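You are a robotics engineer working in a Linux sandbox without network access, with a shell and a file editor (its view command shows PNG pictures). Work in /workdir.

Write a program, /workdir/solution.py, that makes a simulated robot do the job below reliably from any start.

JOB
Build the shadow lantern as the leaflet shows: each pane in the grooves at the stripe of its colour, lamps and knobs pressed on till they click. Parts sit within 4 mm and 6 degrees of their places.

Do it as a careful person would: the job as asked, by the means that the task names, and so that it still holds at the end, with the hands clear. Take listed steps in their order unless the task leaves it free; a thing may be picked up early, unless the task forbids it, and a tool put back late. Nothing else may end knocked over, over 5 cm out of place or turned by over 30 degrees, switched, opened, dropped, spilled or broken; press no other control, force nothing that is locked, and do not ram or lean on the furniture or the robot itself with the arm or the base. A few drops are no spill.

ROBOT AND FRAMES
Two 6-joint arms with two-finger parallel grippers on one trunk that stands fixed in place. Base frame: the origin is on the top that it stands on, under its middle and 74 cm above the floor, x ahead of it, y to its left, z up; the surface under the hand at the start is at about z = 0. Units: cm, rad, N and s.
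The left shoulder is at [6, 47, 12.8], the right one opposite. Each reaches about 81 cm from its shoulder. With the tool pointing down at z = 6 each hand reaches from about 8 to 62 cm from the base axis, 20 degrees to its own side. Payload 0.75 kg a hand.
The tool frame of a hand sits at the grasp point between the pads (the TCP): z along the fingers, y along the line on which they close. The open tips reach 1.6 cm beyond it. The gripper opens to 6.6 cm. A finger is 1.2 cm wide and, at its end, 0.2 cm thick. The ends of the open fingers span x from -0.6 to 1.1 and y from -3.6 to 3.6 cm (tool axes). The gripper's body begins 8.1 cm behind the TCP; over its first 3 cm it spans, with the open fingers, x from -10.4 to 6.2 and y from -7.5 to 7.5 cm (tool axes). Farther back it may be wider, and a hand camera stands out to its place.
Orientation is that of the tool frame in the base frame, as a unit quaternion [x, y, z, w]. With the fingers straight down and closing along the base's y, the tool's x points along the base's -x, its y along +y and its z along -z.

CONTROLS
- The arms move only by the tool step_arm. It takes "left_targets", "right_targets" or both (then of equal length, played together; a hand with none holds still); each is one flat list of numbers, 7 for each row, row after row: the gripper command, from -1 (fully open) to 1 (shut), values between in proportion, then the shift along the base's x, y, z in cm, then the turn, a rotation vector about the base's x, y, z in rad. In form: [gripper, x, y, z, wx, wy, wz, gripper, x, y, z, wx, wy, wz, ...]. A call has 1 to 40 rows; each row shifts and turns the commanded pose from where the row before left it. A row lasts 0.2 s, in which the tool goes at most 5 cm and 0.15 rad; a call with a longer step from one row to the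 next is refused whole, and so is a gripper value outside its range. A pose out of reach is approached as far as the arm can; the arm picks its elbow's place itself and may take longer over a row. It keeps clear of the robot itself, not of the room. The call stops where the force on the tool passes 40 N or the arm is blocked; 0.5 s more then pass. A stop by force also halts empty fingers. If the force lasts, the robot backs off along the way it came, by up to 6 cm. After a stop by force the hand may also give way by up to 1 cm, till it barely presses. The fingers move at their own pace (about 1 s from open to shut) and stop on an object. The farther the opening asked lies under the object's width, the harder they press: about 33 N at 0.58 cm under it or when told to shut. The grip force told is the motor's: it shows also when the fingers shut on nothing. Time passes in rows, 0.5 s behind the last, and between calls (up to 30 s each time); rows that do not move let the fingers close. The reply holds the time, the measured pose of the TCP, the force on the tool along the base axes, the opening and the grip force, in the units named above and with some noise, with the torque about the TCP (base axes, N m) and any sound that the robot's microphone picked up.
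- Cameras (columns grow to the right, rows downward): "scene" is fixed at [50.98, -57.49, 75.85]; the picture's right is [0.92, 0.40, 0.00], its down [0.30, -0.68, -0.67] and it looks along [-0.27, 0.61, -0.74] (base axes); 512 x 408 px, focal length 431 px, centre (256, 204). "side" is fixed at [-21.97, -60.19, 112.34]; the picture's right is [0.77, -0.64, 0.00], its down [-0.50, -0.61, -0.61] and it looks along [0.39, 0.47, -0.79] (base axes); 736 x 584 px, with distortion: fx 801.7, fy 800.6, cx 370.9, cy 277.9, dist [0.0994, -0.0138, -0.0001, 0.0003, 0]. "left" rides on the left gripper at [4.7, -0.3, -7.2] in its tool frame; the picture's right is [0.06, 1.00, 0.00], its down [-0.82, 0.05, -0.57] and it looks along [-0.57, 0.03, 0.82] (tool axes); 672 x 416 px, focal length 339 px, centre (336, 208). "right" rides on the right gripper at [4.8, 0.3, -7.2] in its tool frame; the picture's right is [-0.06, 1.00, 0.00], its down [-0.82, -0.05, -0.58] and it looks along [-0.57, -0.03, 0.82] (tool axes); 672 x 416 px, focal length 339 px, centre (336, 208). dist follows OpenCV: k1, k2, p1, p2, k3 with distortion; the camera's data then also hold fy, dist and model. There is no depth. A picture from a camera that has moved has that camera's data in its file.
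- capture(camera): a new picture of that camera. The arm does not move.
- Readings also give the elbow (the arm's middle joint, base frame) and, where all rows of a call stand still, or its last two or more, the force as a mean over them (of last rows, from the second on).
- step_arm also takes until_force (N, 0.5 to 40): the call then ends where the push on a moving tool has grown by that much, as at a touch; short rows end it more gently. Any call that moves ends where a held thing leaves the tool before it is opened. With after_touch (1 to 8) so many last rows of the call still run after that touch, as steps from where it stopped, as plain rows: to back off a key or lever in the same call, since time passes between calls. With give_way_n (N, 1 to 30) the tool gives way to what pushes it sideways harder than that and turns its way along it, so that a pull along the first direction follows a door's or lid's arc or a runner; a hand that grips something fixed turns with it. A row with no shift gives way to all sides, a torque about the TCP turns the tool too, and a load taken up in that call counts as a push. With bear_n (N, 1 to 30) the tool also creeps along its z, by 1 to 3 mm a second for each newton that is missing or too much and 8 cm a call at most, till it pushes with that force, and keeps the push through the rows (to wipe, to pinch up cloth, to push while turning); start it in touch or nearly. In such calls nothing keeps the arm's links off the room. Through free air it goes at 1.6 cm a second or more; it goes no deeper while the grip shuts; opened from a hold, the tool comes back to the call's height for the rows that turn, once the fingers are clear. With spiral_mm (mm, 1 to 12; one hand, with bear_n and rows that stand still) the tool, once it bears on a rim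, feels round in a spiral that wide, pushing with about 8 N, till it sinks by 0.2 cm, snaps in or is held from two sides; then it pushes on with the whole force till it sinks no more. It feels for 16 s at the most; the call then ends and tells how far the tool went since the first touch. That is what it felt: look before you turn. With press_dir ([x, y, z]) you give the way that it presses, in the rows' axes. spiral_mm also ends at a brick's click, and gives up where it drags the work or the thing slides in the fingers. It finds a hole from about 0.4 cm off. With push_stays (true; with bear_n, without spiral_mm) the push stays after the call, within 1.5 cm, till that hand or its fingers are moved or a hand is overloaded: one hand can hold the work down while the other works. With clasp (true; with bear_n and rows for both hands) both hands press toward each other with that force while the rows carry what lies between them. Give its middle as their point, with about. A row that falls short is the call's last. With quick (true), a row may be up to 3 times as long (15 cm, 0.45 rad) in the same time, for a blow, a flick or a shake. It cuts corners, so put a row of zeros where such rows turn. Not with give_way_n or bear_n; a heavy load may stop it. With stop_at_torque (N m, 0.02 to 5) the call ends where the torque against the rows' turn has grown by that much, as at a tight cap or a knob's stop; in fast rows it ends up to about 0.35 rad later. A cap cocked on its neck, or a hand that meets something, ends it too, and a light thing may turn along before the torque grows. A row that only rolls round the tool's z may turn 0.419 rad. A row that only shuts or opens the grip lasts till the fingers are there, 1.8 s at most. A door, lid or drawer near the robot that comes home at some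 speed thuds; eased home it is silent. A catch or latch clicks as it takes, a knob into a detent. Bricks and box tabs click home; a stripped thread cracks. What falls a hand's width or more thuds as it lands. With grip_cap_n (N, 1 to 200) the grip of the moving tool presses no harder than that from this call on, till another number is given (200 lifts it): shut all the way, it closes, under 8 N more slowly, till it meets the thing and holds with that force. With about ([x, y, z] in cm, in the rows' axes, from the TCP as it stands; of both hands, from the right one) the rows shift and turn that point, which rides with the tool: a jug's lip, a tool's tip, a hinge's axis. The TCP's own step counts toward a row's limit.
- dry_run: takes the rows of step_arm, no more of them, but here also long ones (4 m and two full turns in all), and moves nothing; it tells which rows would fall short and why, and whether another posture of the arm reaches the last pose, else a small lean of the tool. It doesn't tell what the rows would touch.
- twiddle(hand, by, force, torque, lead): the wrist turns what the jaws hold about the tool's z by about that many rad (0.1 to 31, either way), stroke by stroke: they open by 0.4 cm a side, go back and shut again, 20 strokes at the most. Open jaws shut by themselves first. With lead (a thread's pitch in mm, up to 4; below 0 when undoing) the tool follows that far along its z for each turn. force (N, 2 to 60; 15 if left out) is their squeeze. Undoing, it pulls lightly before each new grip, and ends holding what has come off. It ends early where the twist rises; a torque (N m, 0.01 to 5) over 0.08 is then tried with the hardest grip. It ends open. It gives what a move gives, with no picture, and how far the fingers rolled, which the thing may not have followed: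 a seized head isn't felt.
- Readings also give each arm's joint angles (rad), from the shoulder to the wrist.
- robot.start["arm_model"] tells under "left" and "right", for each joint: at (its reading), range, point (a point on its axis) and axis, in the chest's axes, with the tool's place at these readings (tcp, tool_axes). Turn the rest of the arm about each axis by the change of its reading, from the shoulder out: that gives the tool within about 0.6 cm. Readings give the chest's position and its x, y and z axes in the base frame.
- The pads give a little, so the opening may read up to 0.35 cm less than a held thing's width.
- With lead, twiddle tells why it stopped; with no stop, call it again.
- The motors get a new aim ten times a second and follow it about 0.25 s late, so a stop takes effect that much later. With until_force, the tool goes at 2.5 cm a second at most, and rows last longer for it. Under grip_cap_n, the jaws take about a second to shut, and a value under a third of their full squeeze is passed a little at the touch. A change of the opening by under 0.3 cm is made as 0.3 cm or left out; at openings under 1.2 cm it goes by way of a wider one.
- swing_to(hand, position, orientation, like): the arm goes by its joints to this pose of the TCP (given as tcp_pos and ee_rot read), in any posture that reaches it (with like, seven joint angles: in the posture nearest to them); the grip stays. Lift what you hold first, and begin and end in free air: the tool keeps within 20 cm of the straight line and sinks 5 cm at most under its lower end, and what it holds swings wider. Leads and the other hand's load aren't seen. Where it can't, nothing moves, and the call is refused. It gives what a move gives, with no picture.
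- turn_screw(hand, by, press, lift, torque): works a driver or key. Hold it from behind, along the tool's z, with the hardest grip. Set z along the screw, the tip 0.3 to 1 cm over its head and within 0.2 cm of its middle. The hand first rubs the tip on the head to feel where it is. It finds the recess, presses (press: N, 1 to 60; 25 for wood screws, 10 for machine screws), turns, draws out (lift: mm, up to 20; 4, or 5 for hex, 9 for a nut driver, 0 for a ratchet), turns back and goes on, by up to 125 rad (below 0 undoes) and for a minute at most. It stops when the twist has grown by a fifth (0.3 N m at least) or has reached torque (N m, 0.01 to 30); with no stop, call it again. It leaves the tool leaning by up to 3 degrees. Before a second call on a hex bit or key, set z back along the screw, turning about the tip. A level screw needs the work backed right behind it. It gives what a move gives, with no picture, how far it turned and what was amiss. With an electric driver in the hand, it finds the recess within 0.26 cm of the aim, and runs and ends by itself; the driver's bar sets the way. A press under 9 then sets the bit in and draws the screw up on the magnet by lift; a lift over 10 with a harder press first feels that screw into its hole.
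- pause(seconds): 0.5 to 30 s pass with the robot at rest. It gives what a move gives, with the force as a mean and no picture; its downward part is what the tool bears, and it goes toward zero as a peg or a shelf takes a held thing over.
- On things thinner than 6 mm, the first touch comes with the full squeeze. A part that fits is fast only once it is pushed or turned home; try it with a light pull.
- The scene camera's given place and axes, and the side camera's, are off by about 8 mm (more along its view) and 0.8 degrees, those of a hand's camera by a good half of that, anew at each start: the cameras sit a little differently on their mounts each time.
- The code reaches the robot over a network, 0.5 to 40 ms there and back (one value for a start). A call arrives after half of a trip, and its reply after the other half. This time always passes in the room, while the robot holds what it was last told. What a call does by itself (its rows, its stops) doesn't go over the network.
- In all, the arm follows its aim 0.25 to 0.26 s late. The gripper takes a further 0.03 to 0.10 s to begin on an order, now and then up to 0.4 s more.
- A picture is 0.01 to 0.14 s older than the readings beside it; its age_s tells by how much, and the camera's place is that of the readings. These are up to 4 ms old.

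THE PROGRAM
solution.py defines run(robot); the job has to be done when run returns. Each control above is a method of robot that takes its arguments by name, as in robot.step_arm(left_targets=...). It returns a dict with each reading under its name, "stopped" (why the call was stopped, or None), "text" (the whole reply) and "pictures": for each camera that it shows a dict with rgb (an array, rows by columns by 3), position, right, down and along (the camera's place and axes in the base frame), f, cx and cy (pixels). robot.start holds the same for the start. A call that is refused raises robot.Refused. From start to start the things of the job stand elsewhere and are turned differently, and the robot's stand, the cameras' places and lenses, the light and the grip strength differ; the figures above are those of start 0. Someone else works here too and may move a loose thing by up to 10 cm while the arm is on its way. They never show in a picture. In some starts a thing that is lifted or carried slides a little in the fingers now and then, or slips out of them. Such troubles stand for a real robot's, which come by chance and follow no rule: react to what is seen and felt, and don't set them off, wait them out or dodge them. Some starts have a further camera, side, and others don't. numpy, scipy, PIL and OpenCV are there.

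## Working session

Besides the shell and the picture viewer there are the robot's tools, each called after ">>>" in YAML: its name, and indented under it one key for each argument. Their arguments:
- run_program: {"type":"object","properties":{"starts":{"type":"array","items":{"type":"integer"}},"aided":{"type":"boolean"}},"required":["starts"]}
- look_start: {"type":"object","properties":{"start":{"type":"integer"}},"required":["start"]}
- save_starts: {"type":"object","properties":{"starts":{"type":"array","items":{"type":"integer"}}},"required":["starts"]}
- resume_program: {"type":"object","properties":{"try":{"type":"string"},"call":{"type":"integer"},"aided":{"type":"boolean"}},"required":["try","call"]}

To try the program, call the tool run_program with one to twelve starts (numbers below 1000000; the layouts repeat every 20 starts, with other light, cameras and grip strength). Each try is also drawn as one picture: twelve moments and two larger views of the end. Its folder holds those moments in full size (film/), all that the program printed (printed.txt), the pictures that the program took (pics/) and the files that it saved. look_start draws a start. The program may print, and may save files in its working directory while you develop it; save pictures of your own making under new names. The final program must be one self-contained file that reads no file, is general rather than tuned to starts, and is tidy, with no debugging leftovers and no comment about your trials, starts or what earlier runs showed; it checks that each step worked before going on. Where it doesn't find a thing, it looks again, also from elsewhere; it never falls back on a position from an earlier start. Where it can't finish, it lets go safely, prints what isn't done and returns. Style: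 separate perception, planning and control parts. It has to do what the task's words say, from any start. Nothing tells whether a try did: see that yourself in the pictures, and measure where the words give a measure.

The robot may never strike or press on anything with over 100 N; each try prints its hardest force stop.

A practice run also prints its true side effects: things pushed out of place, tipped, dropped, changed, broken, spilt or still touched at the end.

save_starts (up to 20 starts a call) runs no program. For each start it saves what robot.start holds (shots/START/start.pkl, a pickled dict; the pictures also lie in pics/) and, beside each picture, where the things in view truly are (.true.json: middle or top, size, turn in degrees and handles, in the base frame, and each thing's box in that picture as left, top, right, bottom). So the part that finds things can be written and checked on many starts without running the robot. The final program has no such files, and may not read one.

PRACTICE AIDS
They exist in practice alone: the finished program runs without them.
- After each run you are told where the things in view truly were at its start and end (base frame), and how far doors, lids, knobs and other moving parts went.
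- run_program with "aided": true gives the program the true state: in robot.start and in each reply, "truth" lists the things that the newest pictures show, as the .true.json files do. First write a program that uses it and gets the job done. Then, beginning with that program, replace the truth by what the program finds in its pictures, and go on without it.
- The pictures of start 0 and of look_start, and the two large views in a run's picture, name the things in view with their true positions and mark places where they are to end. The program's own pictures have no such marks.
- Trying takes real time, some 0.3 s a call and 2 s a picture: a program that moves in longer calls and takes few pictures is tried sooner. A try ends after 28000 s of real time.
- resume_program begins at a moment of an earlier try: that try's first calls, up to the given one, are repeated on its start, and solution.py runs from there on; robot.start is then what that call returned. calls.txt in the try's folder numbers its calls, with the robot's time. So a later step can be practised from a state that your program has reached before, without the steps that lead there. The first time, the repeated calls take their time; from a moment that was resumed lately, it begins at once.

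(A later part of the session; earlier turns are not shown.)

>>> run_program:
  starts: [710,711,712,713,714,715,716,717,718,719]

```text
start 710: the program ran to its end; ended at 1363 s after 694 calls; force stops 0; side effects: none; picture: runs/038_start710/film.png
truly, at the start (base frame, cm): lantern base middle [27.0, -5.2, 1.9], turned -96.0 degrees; bamboo spindle middle [37.0, -34.5, 7.2], turned -90.0 degrees; picture drum middle [28.0, -34.5, 3.9], turned -90.0 degrees; vane wheel middle [19.0, -33.5, 1.7], turned -90.0 degrees; lantern post middle [39.5, 25.0, 8.2], turned -90.0 degrees; lantern post middle [39.5, 20.0, 8.2], turned -90.0 degrees; lantern post middle [39.5, 15.0, 8.2], turned -90.0 degrees; lantern post middle [39.5, 10.0, 8.2], turned -90.0 degrees; red lantern pane middle [24.9, -23.0, 6.1], turned -90.0 degrees; yellow lantern pane middle [29.9, -23.0, 6.1], turned -90.0 degrees; red lantern pane middle [34.9, -23.0, 6.1], turned -90.0 degrees; yellow lantern pane middle [39.9, -23.0, 6.1], turned -90.0 degrees; lantern top frame middle [24.5, 12.8, 1.6], turned -90.0 degrees; little lamp middle [18.0, -19.0, 1.8], turned -90.0 degrees; little lamp middle [18.0, -23.5, 1.8], turned -90.0 degrees; gold knob middle [18.5, 26.0, 1.7], turned -90.0 degrees
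truly, at the end (base frame, cm): lantern base middle [27.0, -5.2, 1.9], turned -96.0 degrees; bamboo spindle middle [27.1, -5.2, 7.1], turned -42.0 degrees; picture drum middle [27.1, -5.1, 8.5], turned -45.0 degrees; vane wheel middle [27.1, -5.2, 12.5], turned -6.0 degrees; lantern post middle [32.4, -0.8, 8.1], turned 174.0 degrees; lantern post middle [31.5, -10.5, 8.1], turned -96.0 degrees; lantern post middle [22.7, 0.2, 8.1], turned -96.0 degrees; lantern post middle [21.7, -9.5, 8.1], turned -96.0 degrees; red lantern pane middle [32.0, -5.7, 7.8], turned -95.0 degrees; yellow lantern pane middle [27.5, -0.3, 7.8], turned 174.0 degrees; red lantern pane middle [22.2, -4.7, 7.8], turned -96.0 degrees; yellow lantern pane middle [26.6, -10.0, 7.8], turned 174.0 degrees; lantern top frame middle [27.1, -5.2, 13.8], turned -96.0 degrees; little lamp middle [26.9, -6.9, 4.2], turned -45.0 degrees; little lamp middle [27.2, -3.4, 4.2], turned -45.0 degrees; gold knob middle [32.4, -0.8, 15.5], turned -87.0 degrees
The lantern is built.

start 711: the program ran to its end; ended at 2170 s after 899 calls; force stops 1, the hardest at 40 N; side effects: none; picture: runs/038_start711/film.png
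truly, at the start (base frame, cm): lantern base middle [22.1, -0.6, 1.9], turned -98.0 degrees; bamboo spindle middle [36.3, -30.2, 7.2], turned -92.0 degrees; picture drum middle [27.3, -29.9, 3.9], turned -92.0 degrees; vane wheel middle [18.3, -28.7, 1.7], turned -92.0 degrees; lantern post middle [39.4, 29.5, 8.2], turned -92.0 degrees; lantern post middle [39.1, 24.5, 8.2], turned -92.0 degrees; lantern post middle [38.9, 19.5, 8.2], turned -92.0 degrees; lantern post middle [38.7, 14.5, 8.2], turned -92.0 degrees; red lantern pane middle [24.5, -18.4, 6.1], turned -92.0 degrees; yellow lantern pane middle [29.5, -18.5, 6.1], turned -92.0 degrees; red lantern pane middle [34.5, -18.6, 6.1], turned -92.0 degrees; yellow lantern pane middle [39.5, -18.8, 6.1], turned -92.0 degrees; lantern top frame middle [23.8, 18.0, 1.6], turned -92.0 degrees; little lamp middle [17.7, -14.2, 1.8], turned -92.0 degrees; little lamp middle [17.6, -18.7, 1.8], turned -92.0 degrees; gold knob middle [18.4, 31.4, 1.7], turned -92.0 degrees
truly, at the end (base frame, cm): lantern base middle [22.1, -0.6, 1.9], turned -98.0 degrees; bamboo spindle middle [22.1, -0.6, 7.1], turned -46.0 degrees; picture drum middle [22.1, -0.6, 8.5], turned -49.0 degrees; vane wheel middle [22.1, -0.6, 12.5], turned -109.0 degrees; lantern post middle [26.3, -6.3, 9.8], turned 172.0 degrees; lantern post middle [18.0, 5.2, 8.1], turned 172.0 degrees; lantern post middle [27.7, 3.9, 8.1], turned -98.0 degrees; lantern post middle [16.6, -5.1, 9.9], turned -97.0 degrees; red lantern pane middle [27.0, -1.5, 8.7], turned -97.0 degrees; yellow lantern pane middle [22.8, 4.6, 7.8], turned -8.0 degrees; red lantern pane middle [17.3, -0.3, 8.6], turned -98.0 degrees; yellow lantern pane middle [21.5, -5.7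, 9.5], turned 173.0 degrees; lantern top frame middle [22.3, 0.0, 14.7], turned -97.0 degrees; little lamp middle [22.3, 1.2, 4.2], turned -49.0 degrees; little lamp middle [21.9, -2.3, 4.2], turned -49.0 degrees; gold knob middle [18.3, 31.5, 1.7], turned -82.0 degrees
Setback: the left arm was stopped (stopped in row 5 (left hand): the force on the tool passed its limit at 40 N (the readings are from after the stop); the commanded pose is now the measured one).
Setback: the base is nowhere to be seen.
Setback: the base is nowhere to be seen.
Setback: the base is nowhere to be seen.
Setback: the base is nowhere to be seen.
Setback: the base is nowhere to be seen.
Not finished: the knob could not be seated. Still to be seated: knob, knob.

start 712: the program ran to its end; ended at 1343 s after 664 calls; force stops 0; side effects: none; picture: runs/038_start712/film.png
truly, at the start (base frame, cm): lantern base middle [28.1, -4.3, 1.9], turned -102.0 degrees; bamboo spindle middle [37.0, -34.5, 7.2], turned -90.0 degrees; picture drum middle [28.0, -34.5, 3.9], turned -90.0 degrees; vane wheel middle [19.0, -33.5, 1.7], turned -90.0 degrees; lantern post middle [39.7, 25.1, 8.2], turned -90.0 degrees; lantern post middle [39.6, 20.1, 8.2], turned -90.0 degrees; lantern post middle [39.6, 15.1, 8.2], turned -90.0 degrees; lantern post middle [39.6, 10.1, 8.2], turned -90.0 degrees; red lantern pane middle [24.9, -23.0, 6.1], turned -90.0 degrees; yellow lantern pane middle [29.9, -23.0, 6.1], turned -90.0 degrees; red lantern pane middle [34.9, -23.0, 6.1], turned -90.0 degrees; yellow lantern pane middle [39.9, -23.0, 6.1], turned -90.0 degrees; lantern top frame middle [24.6, 13.0, 1.6], turned -90.0 degrees; little lamp middle [18.0, -19.0, 1.8], turned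 -90.0 degrees; little lamp middle [18.0, -23.5, 1.8], turned -90.0 degrees; gold knob middle [18.7, 26.2, 1.7], turned -90.0 degrees
truly, at the end (base frame, cm): lantern base middle [28.1, -4.3, 1.9], turned -102.0 degrees; bamboo spindle middle [28.1, -4.3, 7.1], turned -50.0 degrees; picture drum middle [28.1, -4.3, 8.5], turned -47.0 degrees; vane wheel middle [28.1, -4.3, 12.5], turned -91.0 degrees; lantern post middle [31.9, -10.1, 8.1], turned 169.0 degrees; lantern post middle [22.3, -8.1, 8.1], turned 168.0 degrees; lantern post middle [24.3, 1.5, 8.1], turned 169.0 degrees; lantern post middle [33.9, -0.5, 8.1], turned -101.0 degrees; red lantern pane middle [32.9, -5.3, 7.8], turned -102.0 degrees; yellow lantern pane middle [27.2, -9.2, 7.8], turned 169.0 degrees; red lantern pane middle [23.3, -3.4, 7.8], turned -101.0 degrees; yellow lantern pane middle [29.1, 0.5, 7.8], turned -11.0 degrees; lantern top frame middle [28.1, -4.3, 13.8], turned -102.0 degrees; little lamp middle [27.7, -6.0, 4.2], turned -51.0 degrees; little lamp middle [28.4, -2.6, 4.2], turned -52.0 degrees; gold knob middle [33.9, -0.5, 15.5], turned -92.0 degrees
The lantern is built.

start 713: the program ran to its end; ended at 1371 s after 695 calls; force stops 0; side effects: none; picture: runs/038_start713/film.png
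truly, at the start (base frame, cm): lantern base middle [21.0, -5.6, 1.9], turned -80.0 degrees; bamboo spindle middle [37.0, -34.5, 7.2], turned -90.0 degrees; picture drum middle [28.0, -34.5, 3.9], turned -90.0 degrees; vane wheel middle [19.0, -33.5, 1.7], turned -90.0 degrees; lantern post middle [39.5, 25.0, 8.2], turned -90.0 degrees; lantern post middle [39.5, 20.0, 8.2], turned -90.0 degrees; lantern post middle [39.5, 15.0, 8.2], turned -90.0 degrees; lantern post middle [39.5, 10.0, 8.2], turned -90.0 degrees; red lantern pane middle [24.9, -23.0, 6.1], turned -90.0 degrees; yellow lantern pane middle [29.9, -23.0, 6.1], turned -90.0 degrees; red lantern pane middle [34.9, -23.0, 6.1], turned -90.0 degrees; yellow lantern pane middle [39.9, -23.0, 6.1], turned -90.0 degrees; lantern top frame middle [24.5, 12.8, 1.6], turned -90.0 degrees; little lamp middle [18.0, -19.0, 1.8], turned -90.0 degrees; little lamp middle [18.0, -23.5, 1.8], turned -90.0 degrees; gold knob middle [18.5, 26.0, 1.7], turned -90.0 degrees
truly, at the end (base frame, cm): lantern base middle [21.0, -5.5, 1.9], turned -80.0 degrees; bamboo spindle middle [21.0, -5.5, 7.1], turned -49.0 degrees; picture drum middle [21.0, -5.5, 8.5], turned -49.0 degrees; vane wheel middle [21.0, -5.5, 12.5], turned 172.0 degrees; lantern post middle [26.6, -9.6, 8.1], turned -169.0 degrees; lantern post middle [15.3, -1.5, 8.1], turned -170.0 degrees; lantern post middle [25.0, 0.1, 8.1], turned -81.0 degrees; lantern post middle [17.0, -11.2, 8.1], turned -80.0 degrees; red lantern pane middle [25.8, -4.8, 7.8], turned -81.0 degrees; yellow lantern pane middle [20.2, -0.7, 7.8], turned -171.0 degrees; red lantern pane middle [16.1, -6.4, 7.8], turned -80.0 degrees; yellow lantern pane middle [21.8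, -10.4, 7.8], turned -170.0 degrees; lantern top frame middle [21.0, -5.6, 13.8], turned -81.0 degrees; little lamp middle [21.3, -7.3, 4.2], turned -30.0 degrees; little lamp middle [20.7, -3.8, 4.2], turned -30.0 degrees; gold knob middle [15.3, -1.5, 15.5], turned -109.0 degrees
The lantern is built.

start 714: the program ran to its end; ended at 1394 s after 703 calls; force stops 0; side effects: none; picture: runs/038_start714/film.png
truly, at the start (base frame, cm): lantern base middle [25.2, -1.2, 1.9], turned -90.0 degrees; bamboo spindle middle [42.2, -31.1, 7.2], turned -89.0 degrees; picture drum middle [33.2, -31.3, 3.9], turned -89.0 degrees; vane wheel middle [24.2, -30.4, 1.7], turned -89.0 degrees; lantern post middle [44.5, 30.0, 8.2], turned -90.0 degrees; lantern post middle [44.5, 25.0, 8.2], turned -90.0 degrees; lantern post middle [44.5, 20.0, 8.2], turned -90.0 degrees; lantern post middle [44.5, 15.0, 8.2], turned -90.0 degrees; red lantern pane middle [29.9, -19.8, 6.1], turned -89.0 degrees; yellow lantern pane middle [34.9, -19.7, 6.1], turned -89.0 degrees; red lantern pane middle [39.9, -19.6, 6.1], turned -89.0 degrees; yellow lantern pane middle [44.9, -19.5, 6.1], turned -89.0 degrees; lantern top frame middle [29.5, 17.8, 1.6], turned -90.0 degrees; little lamp middle [22.9, -15.9, 1.8], turned -89.0 degrees; little lamp middle [23.0, -20.4, 1.8], turned -89.0 degrees; gold knob middle [23.5, 31.0, 1.7], turned -90.0 degrees
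truly, at the end (base frame, cm): lantern base middle [25.2, -1.2, 1.9], turned -90.0 degrees; bamboo spindle middle [25.2, -1.2, 7.1], turned -37.0 degrees; picture drum middle [25.2, -1.2, 8.5], turned -58.0 degrees; vane wheel middle [25.2, -1.2, 12.5], turned -99.0 degrees; lantern post middle [20.4, -6.1, 8.1], turned -180.0 degrees; lantern post middle [20.3, 3.7, 8.1], turned -180.0 degrees; lantern post middle [30.1, 3.8, 8.1], turned -89.0 degrees; lantern post middle [30.2, -6.0, 8.1], turned -90.0 degrees; red lantern pane middle [30.2, -1.1, 7.8], turned -90.0 degrees; yellow lantern pane middle [25.3, -6.1, 7.8], turned -179.0 degrees; red lantern pane middle [20.3, -1.3, 7.8], turned -89.0 degrees; yellow lantern pane middle [25.2, 3.8, 7.8], turned -179.0 degrees; lantern top frame middle [25.2, -1.1, 13.8], turned -89.0 degrees; little lamp middle [25.2, -2.9, 4.2], turned -39.0 degrees; little lamp middle [25.2, 0.6, 4.2], turned -39.0 degrees; gold knob middle [20.4, -6.1, 15.5], turned -119.0 degrees
The lantern is built.

start 715: the program ran to its end; ended at 1466 s after 741 calls; force stops 0; side effects: none; picture: runs/038_start715/film.png
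truly, at the start (base frame, cm): lantern base middle [19.3, -4.8, 1.9], turned -96.0 degrees; bamboo spindle middle [37.0, -34.5, 7.2], turned -90.0 degrees; picture drum middle [28.0, -34.5, 3.9], turned -90.0 degrees; vane wheel middle [19.0, -33.5, 1.7], turned -90.0 degrees; lantern post middle [39.5, 25.0, 8.2], turned -90.0 degrees; lantern post middle [39.5, 20.0, 8.2], turned -90.0 degrees; lantern post middle [39.5, 15.0, 8.2], turned -90.0 degrees; lantern post middle [39.5, 10.0, 8.2], turned -90.0 degrees; red lantern pane middle [24.9, -23.0, 6.1], turned -90.0 degrees; yellow lantern pane middle [29.9, -23.0, 6.1], turned -90.0 degrees; red lantern pane middle [34.9, -23.0, 6.1], turned -90.0 degrees; yellow lantern pane middle [39.9, -23.0, 6.1], turned -90.0 degrees; lantern top frame middle [24.5, 12.8, 1.6], turned -90.0 degrees; little lamp middle [18.0, -19.0, 1.8], turned -90.0 degrees; little lamp middle [18.0, -23.5, 1.8], turned -90.0 degrees; gold knob middle [18.5, 26.0, 1.7], turned -90.0 degrees
truly, at the end (base frame, cm): lantern base middle [19.3, -4.7, 1.9], turned -96.0 degrees; bamboo spindle middle [19.3, -4.7, 7.1], turned -43.0 degrees; picture drum middle [19.3, -4.7, 8.5], turned -46.0 degrees; vane wheel middle [19.3, -4.8, 12.5], turned -6.0 degrees; lantern post middle [23.7, -10.1, 8.1], turned 174.0 degrees; lantern post middle [15.0, 0.6, 8.1], turned 174.0 degrees; lantern post middle [24.7, -0.4, 8.1], turned -96.0 degrees; lantern post middle [13.9, -9.1, 8.1], turned -96.0 degrees; red lantern pane middle [24.2, -5.2, 7.8], turned -96.0 degrees; yellow lantern pane middle [19.9, 0.1, 7.8], turned 174.0 degrees; red lantern pane middle [14.5, -4.3, 7.8], turned -96.0 degrees; yellow lantern pane middle [18.8, -9.6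, 7.8], turned 174.0 degrees; lantern top frame middle [19.3, -4.8, 13.8], turned -96.0 degrees; little lamp middle [19.5, -3.0, 4.2], turned -45.0 degrees; little lamp middle [19.1, -6.5, 4.2], turned -46.0 degrees; gold knob middle [24.7, -0.4, 15.5], turned -166.0 degrees
Setback: the right arm was stopped (None).
The lantern is built.

start 716: the program ran to its end; ended at 1331 s after 700 calls; force stops 0; side effects: none; picture: runs/038_start716/film.png
truly, at the start (base frame, cm): lantern base middle [22.3, -0.4, 1.9], turned -18.0 degrees; bamboo spindle middle [32.1, -29.9, 7.2], turned -89.0 degrees; picture drum middle [23.1, -30.0, 3.9], turned -89.0 degrees; vane wheel middle [14.0, -29.2, 1.7], turned -89.0 degrees; lantern post middle [34.5, 30.0, 8.2], turned -90.0 degrees; lantern post middle [34.5, 25.0, 8.2], turned -90.0 degrees; lantern post middle [34.5, 20.0, 8.2], turned -90.0 degrees; lantern post middle [34.5, 15.0, 8.2], turned -90.0 degrees; red lantern pane middle [19.7, -18.6, 6.1], turned -89.0 degrees; yellow lantern pane middle [24.7, -18.5, 6.1], turned -89.0 degrees; red lantern pane middle [29.7, -18.4, 6.1], turned -89.0 degrees; yellow lantern pane middle [34.7, -18.3, 6.1], turned -89.0 degrees; lantern top frame middle [19.5, 17.8, 1.6], turned -90.0 degrees; little lamp middle [12.7, -14.7, 1.8], turned -89.0 degrees; little lamp middle [12.8, -19.2, 1.8], turned -89.0 degrees; gold knob middle [13.5, 31.0, 1.7], turned -90.0 degrees
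truly, at the end (base frame, cm): lantern base middle [22.3, -0.4, 1.9], turned -18.0 degrees; bamboo spindle middle [22.3, -0.4, 7.1], turned -70.0 degrees; picture drum middle [22.3, -0.4, 8.5], turned -66.0 degrees; vane wheel middle [22.3, -0.4, 12.5], turned -105.0 degrees; lantern post middle [19.1, 5.7, 8.1], turned 162.0 degrees; lantern post middle [28.4, 2.7, 8.1], turned -18.0 degrees; lantern post middle [16.1, -3.7, 8.1], turned -108.0 degrees; lantern post middle [25.5, -6.6, 8.1], turned -107.0 degrees; red lantern pane middle [23.8, 4.2, 7.8], turned -18.0 degrees; yellow lantern pane middle [26.9, -2.0, 7.8], turned -108.0 degrees; red lantern pane middle [20.8, -5.1, 7.8], turned -17.0 degrees; yellow lantern pane middle [17.6, 1.0, 7.8], turned -107.0 degrees; lantern top frame middle [22.3, -0.5, 13.8], turned -107.0 degrees; little lamp middle [23.9, -1.0, 4.2], turned -46.0 degrees; little lamp middle [20.6, 0.1, 4.2], turned -85.0 degrees; gold knob middle [28.4, 2.7, 15.5], turned -87.0 degrees
The lantern is built.

start 717: the program ran to its end; ended at 1434 s after 726 calls; force stops 0; side effects: none; picture: runs/038_start717/film.png
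truly, at the start (base frame, cm): lantern base middle [16.1, 0.5, 1.9], turned -83.0 degrees; bamboo spindle middle [31.4, -31.3, 7.2], turned -90.0 degrees; picture drum middle [22.4, -31.3, 3.9], turned -90.0 degrees; vane wheel middle [13.4, -30.2, 1.7], turned -90.0 degrees; lantern post middle [34.5, 30.0, 8.2], turned -90.0 degrees; lantern post middle [34.5, 25.0, 8.2], turned -90.0 degrees; lantern post middle [34.5, 20.0, 8.2], turned -90.0 degrees; lantern post middle [34.5, 15.0, 8.2], turned -90.0 degrees; red lantern pane middle [19.4, -19.8, 6.1], turned -90.0 degrees; yellow lantern pane middle [24.4, -19.8, 6.1], turned -90.0 degrees; red lantern pane middle [29.4, -19.8, 6.1], turned -90.0 degrees; yellow lantern pane middle [34.4, -19.8, 6.1], turned -90.0 degrees; lantern top frame middle [19.5, 17.8, 1.6], turned -90.0 degrees; little lamp middle [12.5, -15.7, 1.8], turned -90.0 degrees; little lamp middle [12.5, -20.2, 1.8], turned -90.0 degrees; gold knob middle [13.5, 31.0, 1.7], turned -90.0 degrees
truly, at the end (base frame, cm): lantern base middle [16.1, 0.5, 1.9], turned -83.0 degrees; bamboo spindle middle [16.1, 0.5, 7.1], turned -55.0 degrees; picture drum middle [16.1, 0.5, 8.5], turned -73.0 degrees; vane wheel middle [16.1, 0.4, 12.5], turned -93.0 degrees; lantern post middle [10.6, 4.8, 8.1], turned -173.0 degrees; lantern post middle [20.4, 5.9, 8.1], turned -83.0 degrees; lantern post middle [11.8, -5.0, 8.1], turned -83.0 degrees; lantern post middle [21.6, -3.8, 8.1], turned -83.0 degrees; red lantern pane middle [20.9, 1.0, 7.8], turned -83.0 degrees; yellow lantern pane middle [15.4, 5.4, 7.8], turned -173.0 degrees; red lantern pane middle [11.3, -0.2, 7.8], turned -83.0 degrees; yellow lantern pane middle [16.7, -4.4, 7.8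], turned -173.0 degrees; lantern top frame middle [16.1, 0.5, 13.8], turned -83.0 degrees; little lamp middle [15.9, 2.2, 4.2], turned -34.0 degrees; little lamp middle [16.3, -1.2, 4.2], turned -33.0 degrees; gold knob middle [10.6, 4.8, 15.5], turned -114.0 degrees
The lantern is built.

start 718: the program ran to its end; ended at 1381 s after 674 calls; force stops 0; side effects: none; picture: runs/038_start718/film.png
truly, at the start (base frame, cm): lantern base middle [22.9, -5.7, 1.9], turned -95.0 degrees; bamboo spindle middle [36.5, -36.1, 7.2], turned -92.0 degrees; picture drum middle [27.5, -35.8, 3.9], turned -92.0 degrees; vane wheel middle [18.6, -34.5, 1.7], turned -92.0 degrees; lantern post middle [39.5, 25.0, 8.2], turned -90.0 degrees; lantern post middle [39.5, 20.0, 8.2], turned -90.0 degrees; lantern post middle [39.5, 15.0, 8.2], turned -90.0 degrees; lantern post middle [39.5, 10.0, 8.2], turned -90.0 degrees; red lantern pane middle [24.8, -24.2, 6.1], turned -92.0 degrees; yellow lantern pane middle [29.8, -24.4, 6.1], turned -92.0 degrees; red lantern pane middle [34.8, -24.6, 6.1], turned -92.0 degrees; yellow lantern pane middle [39.8, -24.7, 6.1], turned -92.0 degrees; lantern top frame middle [24.5, 12.8, 1.6], turned -90.0 degrees; little lamp middle [18.1, -20.0, 1.8], turned -92.0 degrees; little lamp middle [17.9, -24.5, 1.8], turned -92.0 degrees; gold knob middle [18.5, 26.0, 1.7], turned -90.0 degrees
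truly, at the end (base frame, cm): lantern base middle [22.9, -5.7, 1.9], turned -95.0 degrees; bamboo spindle middle [22.9, -5.7, 7.1], turned -45.0 degrees; picture drum middle [23.0, -5.7, 8.5], turned -47.0 degrees; vane wheel middle [23.0, -5.7, 12.5], turned -7.0 degrees; lantern post middle [27.4, -11.0, 8.1], turned 175.0 degrees; lantern post middle [18.5, -0.4, 8.1], turned 175.0 degrees; lantern post middle [28.3, -1.3, 8.1], turned -95.0 degrees; lantern post middle [17.6, -10.1, 8.1], turned -95.0 degrees; red lantern pane middle [27.8, -6.2, 7.8], turned -95.0 degrees; yellow lantern pane middle [23.4, -0.8, 7.8], turned 175.0 degrees; red lantern pane middle [18.1, -5.3, 7.8], turned -95.0 degrees; yellow lantern pane middle [22.5, -10.6, 7.8], turned 175.0 degrees; lantern top frame middle [23.0, -5.7, 13.8], turned -95.0 degrees; little lamp middle [23.1, -3.9, 4.2], turned -46.0 degrees; little lamp middle [22.8, -7.4, 4.2], turned -46.0 degrees; gold knob middle [18.5, -0.4, 15.5], turned -103.0 degrees
The lantern is built.

start 719: the program ran to its end; ended at 1315 s after 685 calls; force stops 0; side effects: none; picture: runs/038_start719/film.png
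truly, at the start (base frame, cm): lantern base middle [31.0, -0.2, 1.9], turned 94.0 degrees; bamboo spindle middle [36.9, -30.6, 7.2], turned -87.0 degrees; picture drum middle [27.9, -31.1, 3.9], turned -87.0 degrees; vane wheel middle [18.8, -30.5, 1.7], turned -87.0 degrees; lantern post middle [39.5, 30.0, 8.2], turned -90.0 degrees; lantern post middle [39.5, 25.0, 8.2], turned -90.0 degrees; lantern post middle [39.5, 20.0, 8.2], turned -90.0 degrees; lantern post middle [39.5, 15.0, 8.2], turned -90.0 degrees; red lantern pane middle [24.2, -19.7, 6.1], turned -87.0 degrees; yellow lantern pane middle [29.2, -19.5, 6.1], turned -87.0 degrees; red lantern pane middle [34.2, -19.2, 6.1], turned -87.0 degrees; yellow lantern pane middle [39.2, -19.0, 6.1], turned -87.0 degrees; lantern top frame middle [24.5, 17.8, 1.6], turned -90.0 degrees; little lamp middle [17.1, -16.1, 1.8], turned -87.0 degrees; little lamp middle [17.3, -20.6, 1.8], turned -87.0 degrees; gold knob middle [18.5, 31.0, 1.7], turned -90.0 degrees
truly, at the end (base frame, cm): lantern base middle [31.0, -0.2, 1.9], turned 94.0 degrees; bamboo spindle middle [31.0, -0.2, 7.1], turned -34.0 degrees; picture drum middle [31.0, -0.2, 8.5], turned -75.0 degrees; vane wheel middle [31.0, -0.2, 12.5], turned -134.0 degrees; lantern post middle [36.2, -4.8, 8.1], turned -177.0 degrees; lantern post middle [25.8, 4.3, 8.1], turned -176.0 degrees; lantern post middle [35.6, 5.0, 8.1], turned -86.0 degrees; lantern post middle [26.4, -5.4, 8.1], turned -86.0 degrees; red lantern pane middle [35.9, 0.0, 7.8], turned -87.0 degrees; yellow lantern pane middle [31.3, -5.1, 7.8], turned -176.0 degrees; red lantern pane middle [26.2, -0.5, 7.8], turned -86.0 degrees; yellow lantern pane middle [30.7, 4.7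, 7.8], turned -176.0 degrees; lantern top frame middle [31.0, -0.2, 13.8], turned -86.0 degrees; little lamp middle [31.1, -2.0, 4.2], turned -33.0 degrees; little lamp middle [30.9, 1.5, 4.2], turned -34.0 degrees; gold knob middle [25.8, 4.3, 15.5], turned -96.0 degrees
The lantern is built.
```

```bash
cd /workdir && ls runs/038_start711 && cat runs/038_start711/printed.txt | tail -40 && wc -l runs/038_start711/calls.txt && ls runs/038_start711/pics | wc -l && diff solution.py old/final_a.py && echo same
```

```text
calls.txt
film
film.png
pics
printed.txt
solution.py
Setback: the left arm was stopped (stopped in row 5 (left hand): the force on the tool passed its limit at 40 N (the readings are from after the stop); the commanded pose is now the measured one).
Setback: the base is nowhere to be seen.
Setback: the base is nowhere to be seen.
Setback: the base is nowhere to be seen.
Setback: the base is nowhere to be seen.
Setback: the base is nowhere to be seen.
Not finished: the knob could not be seated. Still to be seated: knob, knob.
899 runs/038_start711/calls.txt
508
same
```

View /workdir/runs/038_start711/film.png

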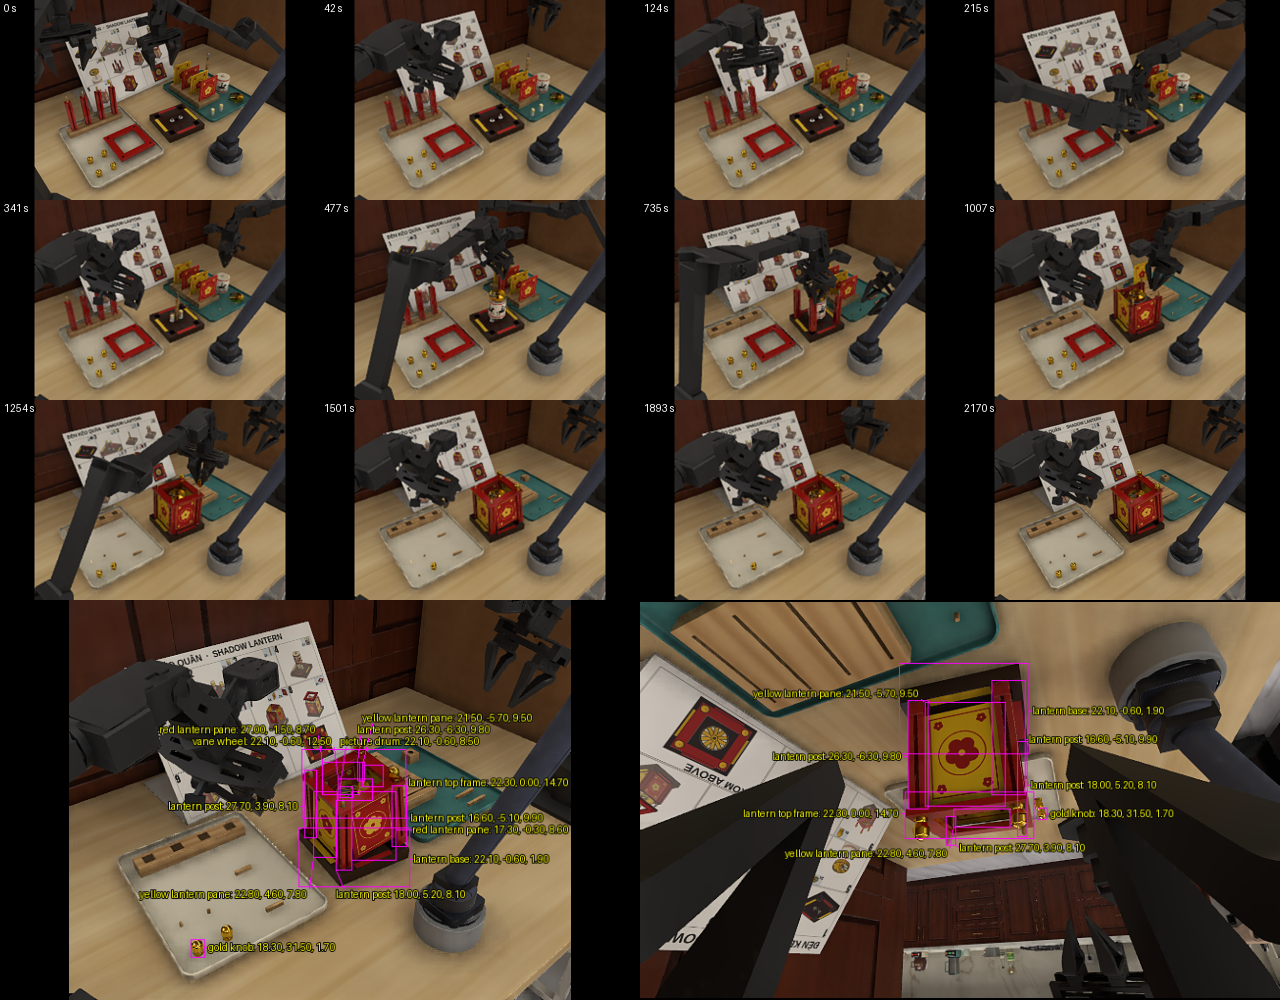

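```bash
cd /workdir && head -3 runs/038_start711/calls.txt | cut -c1-300; awk '{print}' runs/038_start711/calls.txt | cut -c1-200 | sed -n '690,800p'; ls runs/038_start711/film; ls runs/038_start711/pics | tail -130 | grep png | tr '\n' ' '
```

```text
1 0.8 s swing_to
2 5.1 s step_arm
3 5.9 s swing_to
690 1426.5 s step_arm
691 1426.5 s capture
692 1438.1 s step_arm
693 1438.1 s capture
694 1447.1 s step_arm
695 1447.1 s capture
696 1455.5 s step_arm
697 1455.5 s capture
698 1457.3 s step_arm
699 1457.3 s capture
700 1459.3 s step_arm
701 1459.3 s capture
702 1463.2 s step_arm
703 1463.3 s capture
704 1466.4 s step_arm
705 1466.4 s capture
706 1468.4 s step_arm
707 1468.4 s capture
708 1501.3 s step_arm
709 1503.9 s step_arm
710 1503.9 s capture
711 1506.3 s step_arm
712 1506.3 s capture
713 1509.0 s step_arm
714 1509.0 s capture
715 1513.8 s step_arm
716 1513.8 s capture
717 1517.2 s step_arm
718 1517.2 s capture
719 1519.5 s step_arm
720 1519.5 s capture
721 1552.9 s step_arm
722 1554.2 s step_arm
723 1555.8 s step_arm
724 1557.3 s step_arm
725 1558.7 s step_arm
726 1559.4 s step_arm
727 1562.3 s step_arm
728 1562.3 s capture
729 1575.0 s step_arm
730 1575.0 s capture
731 1585.0 s step_arm
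732 1585.0 s capture
733 1593.9 s step_arm
734 1593.9 s capture
735 1602.3 s step_arm
736 1602.3 s capture
737 1604.3 s step_arm
738 1604.3 s capture
739 1606.2 s step_arm
740 1606.2 s capture
741 1610.2 s step_arm
742 1610.2 s capture
743 1613.5 s step_arm
744 1613.5 s capture
745 1615.4 s step_arm
746 1615.5 s capture
747 1648.4 s step_arm
748 1651.2 s step_arm
749 1651.2 s capture
750 1653.5 s step_arm
751 1653.5 s capture
752 1656.5 s step_arm
753 1656.5 s capture
754 1661.2 s step_arm
755 1661.2 s capture
756 1664.6 s step_arm
757 1664.6 s capture
758 1667.0 s step_arm
759 1667.0 s capture
760 1700.3 s step_arm
761 1701.9 s step_arm
762 1703.4 s step_arm
763 1704.8 s step_arm
764 1706.1 s step_arm
765 1706.8 s step_arm
766 1709.8 s step_arm
767 1709.8 s capture
768 1721.5 s step_arm
769 1721.5 s capture
770 1731.9 s step_arm
771 1731.9 s capture
772 1740.7 s step_arm
773 1740.7 s capture
774 1748.6 s step_arm
775 1748.7 s capture
776 1750.6 s step_arm
777 1750.6 s capture
778 1752.6 s step_arm
779 1752.6 s capture
780 1756.4 s step_arm
781 1756.4 s capture
782 1759.5 s step_arm
783 1759.5 s capture
784 1761.3 s step_arm
785 1761.3 s capture
786 1794.2 s step_arm
787 1797.0 s step_arm
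788 1797.0 s capture
789 1799.3 s step_arm
790 1799.4 s capture
791 1802.1 s step_arm
792 1802.1 s capture
793 1806.9 s step_arm
794 1806.9 s capture
795 1810.3 s step_arm
796 1810.3 s capture
797 1812.6 s step_arm
798 1812.6 s capture
799 1846.0 s step_arm
800 1847.5 s step_arm
00_0s.png
01_42s.png
02_124s.png
03_215s.png
04_341s.png
05_477s.png
06_735s.png
07_1007s.png
08_1254s.png
09_1501s.png
10_1893s.png
11_2170s.png
775_right.png 783_right.png 785_right.png 788_right.png 790_right.png 792_right.png 794_right.png 796_right.png 798_right.png 800_right.png 802_right.png 805_right.png 807_right.png 809_right.png 811_right.png 813_right.png 815_right.png 824_right.png 826_right.png 828_right.png 830_right.png 832_right.png 834_right.png 836_right.png 838_right.png 840_right.png 842_right.png 846_right.png 848_right.png 850_right.png 852_right.png 854_right.png 856_right.png 863_right.png 865_right.png 867_right.png 869_right.png 872_right.png 874_right.png 876_right.png 878_right.png 880_right.png 882_right.png 885_right.png 887_right.png 889_right.png 891_right.png 893_right.png 895_right.png 904_right.png 906_right.png 908_right.png 910_right.png 912_right.png 914_right.png 916_right.png 918_right.png 920_right.png 922_right.png 925_right.png 927_right.png 929_right.png 931_right.png 934_right.png 936_right.png 
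```

```bash
cd /workdir && wc -l src/* && cat src/k_builder.py
```

```text
   158 src/a_geometry.py
   135 src/b_shapes.py
   140 src/c_parts.py
   393 src/d_fitting.py
   128 src/e_kit.py
   143 src/f_arm.py
   276 src/g_scene.py
   255 src/h_planning.py
   122 src/i_drive.py
   158 src/j_survey.py
   281 src/k_builder.py
   175 src/l_job.py
  2364 total


# ======================================================================================
# Control 3: taking a part and seating it
# ======================================================================================

PECKS = (4, 6, 10)  # how often a part is lowered after each measurement from new sides


class Fitter(Surveyor):
    """Carries out a plan, step by step; a step that fails raises a Setback."""

    def reach(self, arm, *poses):
        """The posture for the first of these poses that is within reach."""
        postures = (arm.joints_for(T, leeway) for leeway in (0, LEEWAY) for T in poses)
        q = next((q for q in postures if q is not None), None)
        if q is None:
            raise Setback(f"a pose is beyond the {arm.hand} arm's reach")
        return q

    def make_room(self, plan):
        """Takes the idle arm out of the way; the working one goes first where it hems that one in."""
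        idle = self.scene.other(plan.arm)
        withdraw = self.park if idle is self.nearer_first(plan.part)[0] else self.rest
        try:
            withdraw(idle)
        except Setback:
            self.rest(plan.arm)
            withdraw(idle)
        if idle.gap < OPEN - 0.3:
            self.drives[idle].fingers(OPEN)

    def gripping(self, plan):
        kind = plan.part.kind
        return max(0.1, 0.6 * kind.width - 0.2) < plan.arm.gap < kind.width + 0.35

    def line_up(self, plan):
        """Brings the open hand before the part, anew if that turns out to stand elsewhere."""
        arm, part, seen = plan.arm, plan.part, False
        for _ in range(3):
            self.go(arm, self.reach(arm, backed(plan.grasp(), 6)))
            self.drives[arm].fingers(part.kind.opening)
            expected = inverse(arm.pose()) @ part.T
            if self.sight([arm], part)[0] < SEEN and not seen:
                if not self.inspect([arm], part):
                    break
            elif np.linalg.norm((arm.pose() @ expected - part.T)[:2, 3]) < 0.8:
                return
            else: print("  line up again", (arm.pose() @ expected - part.T)[:3, 3])  # DBG
            seen = True
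        raise Setback(f"the {part.kind.name} is not where it was")

    def take(self, plan):
        arm, kind, drive = plan.arm, plan.part.kind, self.drives[plan.arm]
        self.line_up(plan)
        self.approach(arm, backed(plan.grasp(), 2.5))
        for rise in (0, 0.25):
            drive.line(shifted(plan.grasp(), rise * UP), pace=0.8)
            print("  grasp error", twist_between(plan.grasp(), arm.pose()), end="")  # DBG
            drive.fingers(0, kind.squeeze)
            print("  gap", arm.gap, "error", twist_between(plan.grasp(), arm.pose()))  # DBG
            if self.gripping(plan):
                self.grasped(plan)
                return drive.line(shifted(arm.pose(), plan.lift * UP), free=False)
            if arm.gap < kind.width:
                break
            drive.fingers(kind.opening)
        raise Setback(f"the fingers missed the {kind.name}")

    def approach(self, arm, T):
        """Takes the tool straight to a pose, again till it comes to rest there."""
        for within in (0.25, 0.35, 0.5):
            self.drives[arm].line(T)
            if np.linalg.norm((arm.pose() - T)[:3, 3]) < within:
                return
        raise Setback(f"the {arm.hand} hand is held up on its way")

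    def grasped(self, plan):
        """Enters the part as held: the pads centre it, and along them it stays as it was."""
        plan.origin = plan.part.T @ upright(yaw=plan.turn)
        slip = inverse(plan.arm.pose()) @ plan.grasp() @ rigid(None, PINCH)
        slip = rigid(rot_y(rotvec(slip[:3, :3])[1]), slip[:3, 3] * (1, 0, 1))
        self.scene.put(plan.part, slip, plan.part.kind.grip_doubt, plan.arm, inverse(plan.pinch))

    def held_at(self, plan, rise):
        """The tool's pose with the part that far over the mouth of its seat."""
        return mouth(self.scene, plan, rise) @ inverse(plan.part.on_parent)

    def depth(self, plan):
        tip = plan.part.kind.tip * UP
        return (apply(mouth(self.scene, plan), tip) - apply(plan.part.T, tip))[2]

    def subjects(self, plan):
        return [plan.part, self.scene.base] + hosts_of(self.scene, plan.part.kind, plan.seat)

    def look(self, plan, arms, subjects=None):
        """Measures the held part, which may have slid, and what it goes onto; gives their sightings."""
        scene, part = self.scene, plan.part
        if not self.gripping(plan):
            raise Setback(f"the {part.kind.name} has left the fingers")
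        shots, subjects = [scene.photograph(arm) for arm in arms], subjects or self.subjects(plan)
        found = scene.study(shots, subjects, partial(search_with_jumps, {part.pose: SLIDE, scene.base.pose: SHOVE}))
        if found[part][0] < SEEN and found[part][1] > 60 and scene.regain(part, shots):
            found[part] = SEEN, found[part][1]
        print("  look", *[arm.hand for arm in arms], [np.round(v, 2).tolist() for v in found.values()], "doubt %.3f" % misgiving(scene, plan), "grip", twist_between(rigid(None, PINCH), part.pose.T), "off", self.off(plan))  # DBG
        surroundings = [sighting for subject, sighting in found.items() if subject is not part]
        if refuting(surroundings) and not convincing([self.sight(self.drives, scene.base)]):
            raise Setback("the base is not where it was")
        return found

    def bring(self, plan):
        scene, arm, kind = self.scene, plan.arm, plan.part.kind
        if refuting([self.sight([scene.other(arm)], scene.base)]):
            raise Setback("the base is not where it was")
        self.go(arm, self.reach(arm, *(self.held_at(plan, kind.clear - kind.entry + more) for more in (0.5, 0, -0.4))))
        scene.belief.loosen(plan.part.pose, 0.5 * kind.grip_doubt)
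        scene.belief.loosen(scene.base.pose, spread(0.05, 0, 0, 0.3))
        self.look(plan, [arm])
        self.drives[arm].line(self.held_at(plan, kind.perch))

    def observe(self, plan):
        """Measures the held part against its seat with both hands' cameras, from as many sides as help."""
        scene, observer, part = self.scene, self.scene.other(plan.arm), plan.part
        looks = [self.look(plan, [plan.arm])]
        for count in range(3):
            doubt = misgiving(scene, plan)
            if count and doubt < 0.03:
                break
            ranked = ranked_views(scene, plan, self.subjects(plan))
            views = [q for hope, q in ranked if hope < 0.85 * doubt or not count]
            views.sort(key=lambda q: any(np.abs(q - used).max() < 0.25 for used in plan.views))
            if not any(self.try_going(observer, q) for q in views[:6]):
                break
            plan.views.append(observer.q)
            looks.append(self.look(plan, [observer]))
        seen = {subject for found in looks for subject, (share, _) in found.items() if share >= SEEN}
        if part not in seen or len(seen) < 2 or refuting(found[part] for found in looks):
            raise Setback(f"the {part.kind.name} is not seen over its seat")

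    def unsettle(self, plan, much=1.0):
        """Allows for touches, which may have shifted the held part, its hosts and the base."""
        belief = self.scene.belief
        belief.loosen(plan.part.pose, much * plan.part.kind.grip_doubt * (0.5, 0.2, 0.5, 0.4, 0.8, 0.4))
        belief.loosen(self.scene.base.pose, much * spread(0.04, 0, 0, 0.25))
        for host in self.subjects(plan)[2:]:
            belief.loosen(host.pose, much * spread(0.015, 0, 0.2, 0.7))

    def keep_in_sight(self, plan, subjects=None):
        if self.look(plan, self.drives, subjects)[plan.part][0] < SEEN:
            raise Setback(f"the {plan.part.kind.name} is no longer seen in the fingers")

    def look_again(self, plan):
        self.unsettle(plan)
        self.keep_in_sight(plan)

    def hover(self, plan, offset, rise=0.35, within=0.1):
        """Brings the part down to a spot over the mouth of its seat, again till it comes to rest there."""
        high, low = (shifted(self.held_at(plan, rise + more), offset) for more in (0.55, 0))
        tip = apply(plan.part.on_parent, plan.part.kind.tip * UP)
        for count in range(5):
            self.drives[plan.arm].line(*[high] * int(-self.depth(plan) < rise + 0.35), low, pace=0.5, slack=False)
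            miss = apply(plan.arm.pose(), tip) - apply(low, tip)
            print("    hover", (10 * miss).round(1), end="")  # DBG
            if np.linalg.norm(miss * (1, 1, 0.4)) < within + 0.02 * count:
                break
        print()  # DBG

    def caught(self, plan):
        """Whether the held part has swung or slid, as a wide one does unfelt where it is held up."""
        kind, before = plan.part.kind, plan.part.pose.T
        self.keep_in_sight(plan, [plan.part])
        slip = np.abs(twist_between(before, plan.part.pose.T))
        return slip[4] > max(0.04, 0.3 / (kind.lever + kind.width / 2)) or slip[2] > 0.3

    def sink(self, plan, offset):
        """Lowers the part in short steps till something bears it; gives how far it then is over its seat."""
        arm, drive, entry, borne = plan.arm, self.drives[plan.arm], plan.part.kind.entry, False
        unladen, depth = arm.force[2], self.depth(plan)
        goal = depth
        while not borne and depth < entry:
            goal = max(0.22, goal + 0.15, min(depth + np.clip(0.6 * depth, 0.3, 1.0), entry + 0.25))
            drive.line(shifted(self.held_at(plan, -goal), offset), pace=0.5, free=False, slack=False)
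            before, depth = depth, self.depth(plan)
            pressing = arm.force[2] > unladen + 3.5 and (depth < 0.2 or depth < before + 0.08)
            borne = goal - depth > (0.12 if pressing else 0.35 if depth < 0.2 else 0.62)
            print("      sink %.2f" % goal, self.off(plan), "F %.1f" % (arm.force[2] - unladen))  # DBG
            if plan.part.kind.wide and before < 0.5 <= depth and self.caught(plan):
                return entry
            if 1 < depth < entry - 2.5 and goal - depth < 0.25:
                drive.learn()
        return entry - depth

    def peck(self, plan, pecks):
        """Lowers the part in a widening pattern, with a fresh look now and then; says whether it went home."""
        kind, drive, jammed = plan.part.kind, self.drives[plan.arm], False
        if kind.perch > 2:
            self.hover(plan, np.zeros(3), kind.perch - 0.4, 0.18)
        for count in range(pecks):
            if jammed or count and count % (2 if kind.lever > 3 else 3) == 0:
                drive.line(self.held_at(plan, 1.0), pace=0.5, free=not jammed)
                self.look_again(plan)
            offset = 0.06 * np.sqrt(max(0, count - 1)) * heading(2.4 * (count + pecks))
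            print("   peck", count, (10 * offset[:2]).round(1), end="")  # DBG
            self.hover(plan, offset)
            left = self.sink(plan, offset)
            jammed = kind.home < left < kind.entry - 0.35
            if jammed:
                drive.relax()
                self.look_again(plan)
                left = self.sink(plan, 0 * offset)
            if left < kind.home:
                return True
            if kind.steady and plan.askew:
                raise Setback(f"the {kind.name} has slid in the fingers")
        return False

    def insert(self, plan):
        """Measures and pecks in rounds till the part is down at its seat."""
        for pecks in PECKS:
            self.observe(plan)
            mark(self, plan, "over")  # DBG
            if self.peck(plan, pecks):
                return
            self.drives[plan.arm].line(self.held_at(plan, plan.part.kind.perch), pace=0.5, free=False)
            self.unsettle(plan, 2)
            plan.arm.wander(1)
        raise Setback(f"the {plan.part.kind.name} does not find its seat")

    def press(self, plan):
        """Pushes harder and harder till the part clicks."""
        arm, drive, posture = plan.arm, self.drives[plan.arm], plan.arm.q
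        foot = (forward(arm.hand, posture) @ plan.part.on_parent)[:3, 3]
        for force in range(10, plan.part.kind.press + 1, 5):
            drive.push(posture, foot, force)
            print("    push", force, self.off(plan), "F", arm.force)  # DBG
            if any(word in sound for sound in drive.sounds for word in ("snap", "click")):
                plan.clicked = True
                return
        raise Setback(f"the {plan.part.kind.name} does not click")

    def let_go(self, plan):
        drive = self.drives[plan.arm]
        drive.relax()
        drive.fingers(plan.part.kind.release)

    def back_off(self, arm):
        """Draws the open fingers off a part, and then as far back as the arm reaches."""
        near, *far = (backed(arm.pose(), way) for way in (2, 5, 4, 3))
        self.drives[arm].line(near, pace=0.6)
        self.drives[arm].line(next((T for T in far if arm.joints_for(T, LEEWAY) is not None), near))

    def seat(self, plan):
        """Brings the held part to its seat and leaves it there."""
        self.bring(plan)
        self.drives[plan.arm].sounds.clear()
        self.insert(plan)
        if plan.part.kind.press:
            self.press(plan)
        self.let_go(plan)
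        self.presume_seated(plan)
        self.back_off(plan.arm)

    def presume_seated(self, plan):
        """Enters the part at its seat, for the cameras to bear out or to correct."""
        self.scene.put(plan.part, plan.seat, spread(0.04, 0.15, 0.2, 2 * bool(plan.part.kind.period)), self.scene.base)

    def confirm(self, plan):
        """Checks with both cameras that the part sits where it should; one that has clicked need not show."""
        part = plan.part
        sighting = self.sight(self.drives, part)
        print("  confirm", np.round(sighting, 2), twist_between(plan.seat, part.on_parent))  # DBG
        if not plan.clicked and not self.inspect([plan.arm, self.scene.other(plan.arm)], part, sighting):
            raise Setback(f"the {part.kind.name} is not seen at its seat")
        if not plan.fulfilled:
            self.presume_seated(plan)  # so that the next look, from elsewhere, judges afresh
            raise Setback(f"the {part.kind.name} does not seem to sit right")
        mark(self, plan, "done")  # DBG

    def off(self, plan):  # DBG
        tip, M, T = plan.part.kind.tip * UP, mouth(self.scene, plan), plan.part.T  # DBG
        return np.r_[10 * (apply(T, tip) - apply(M, tip)), 1000 * rotvec(T[:3, :3] @ M[:3, :3].T)].round(1)  # DBG
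```

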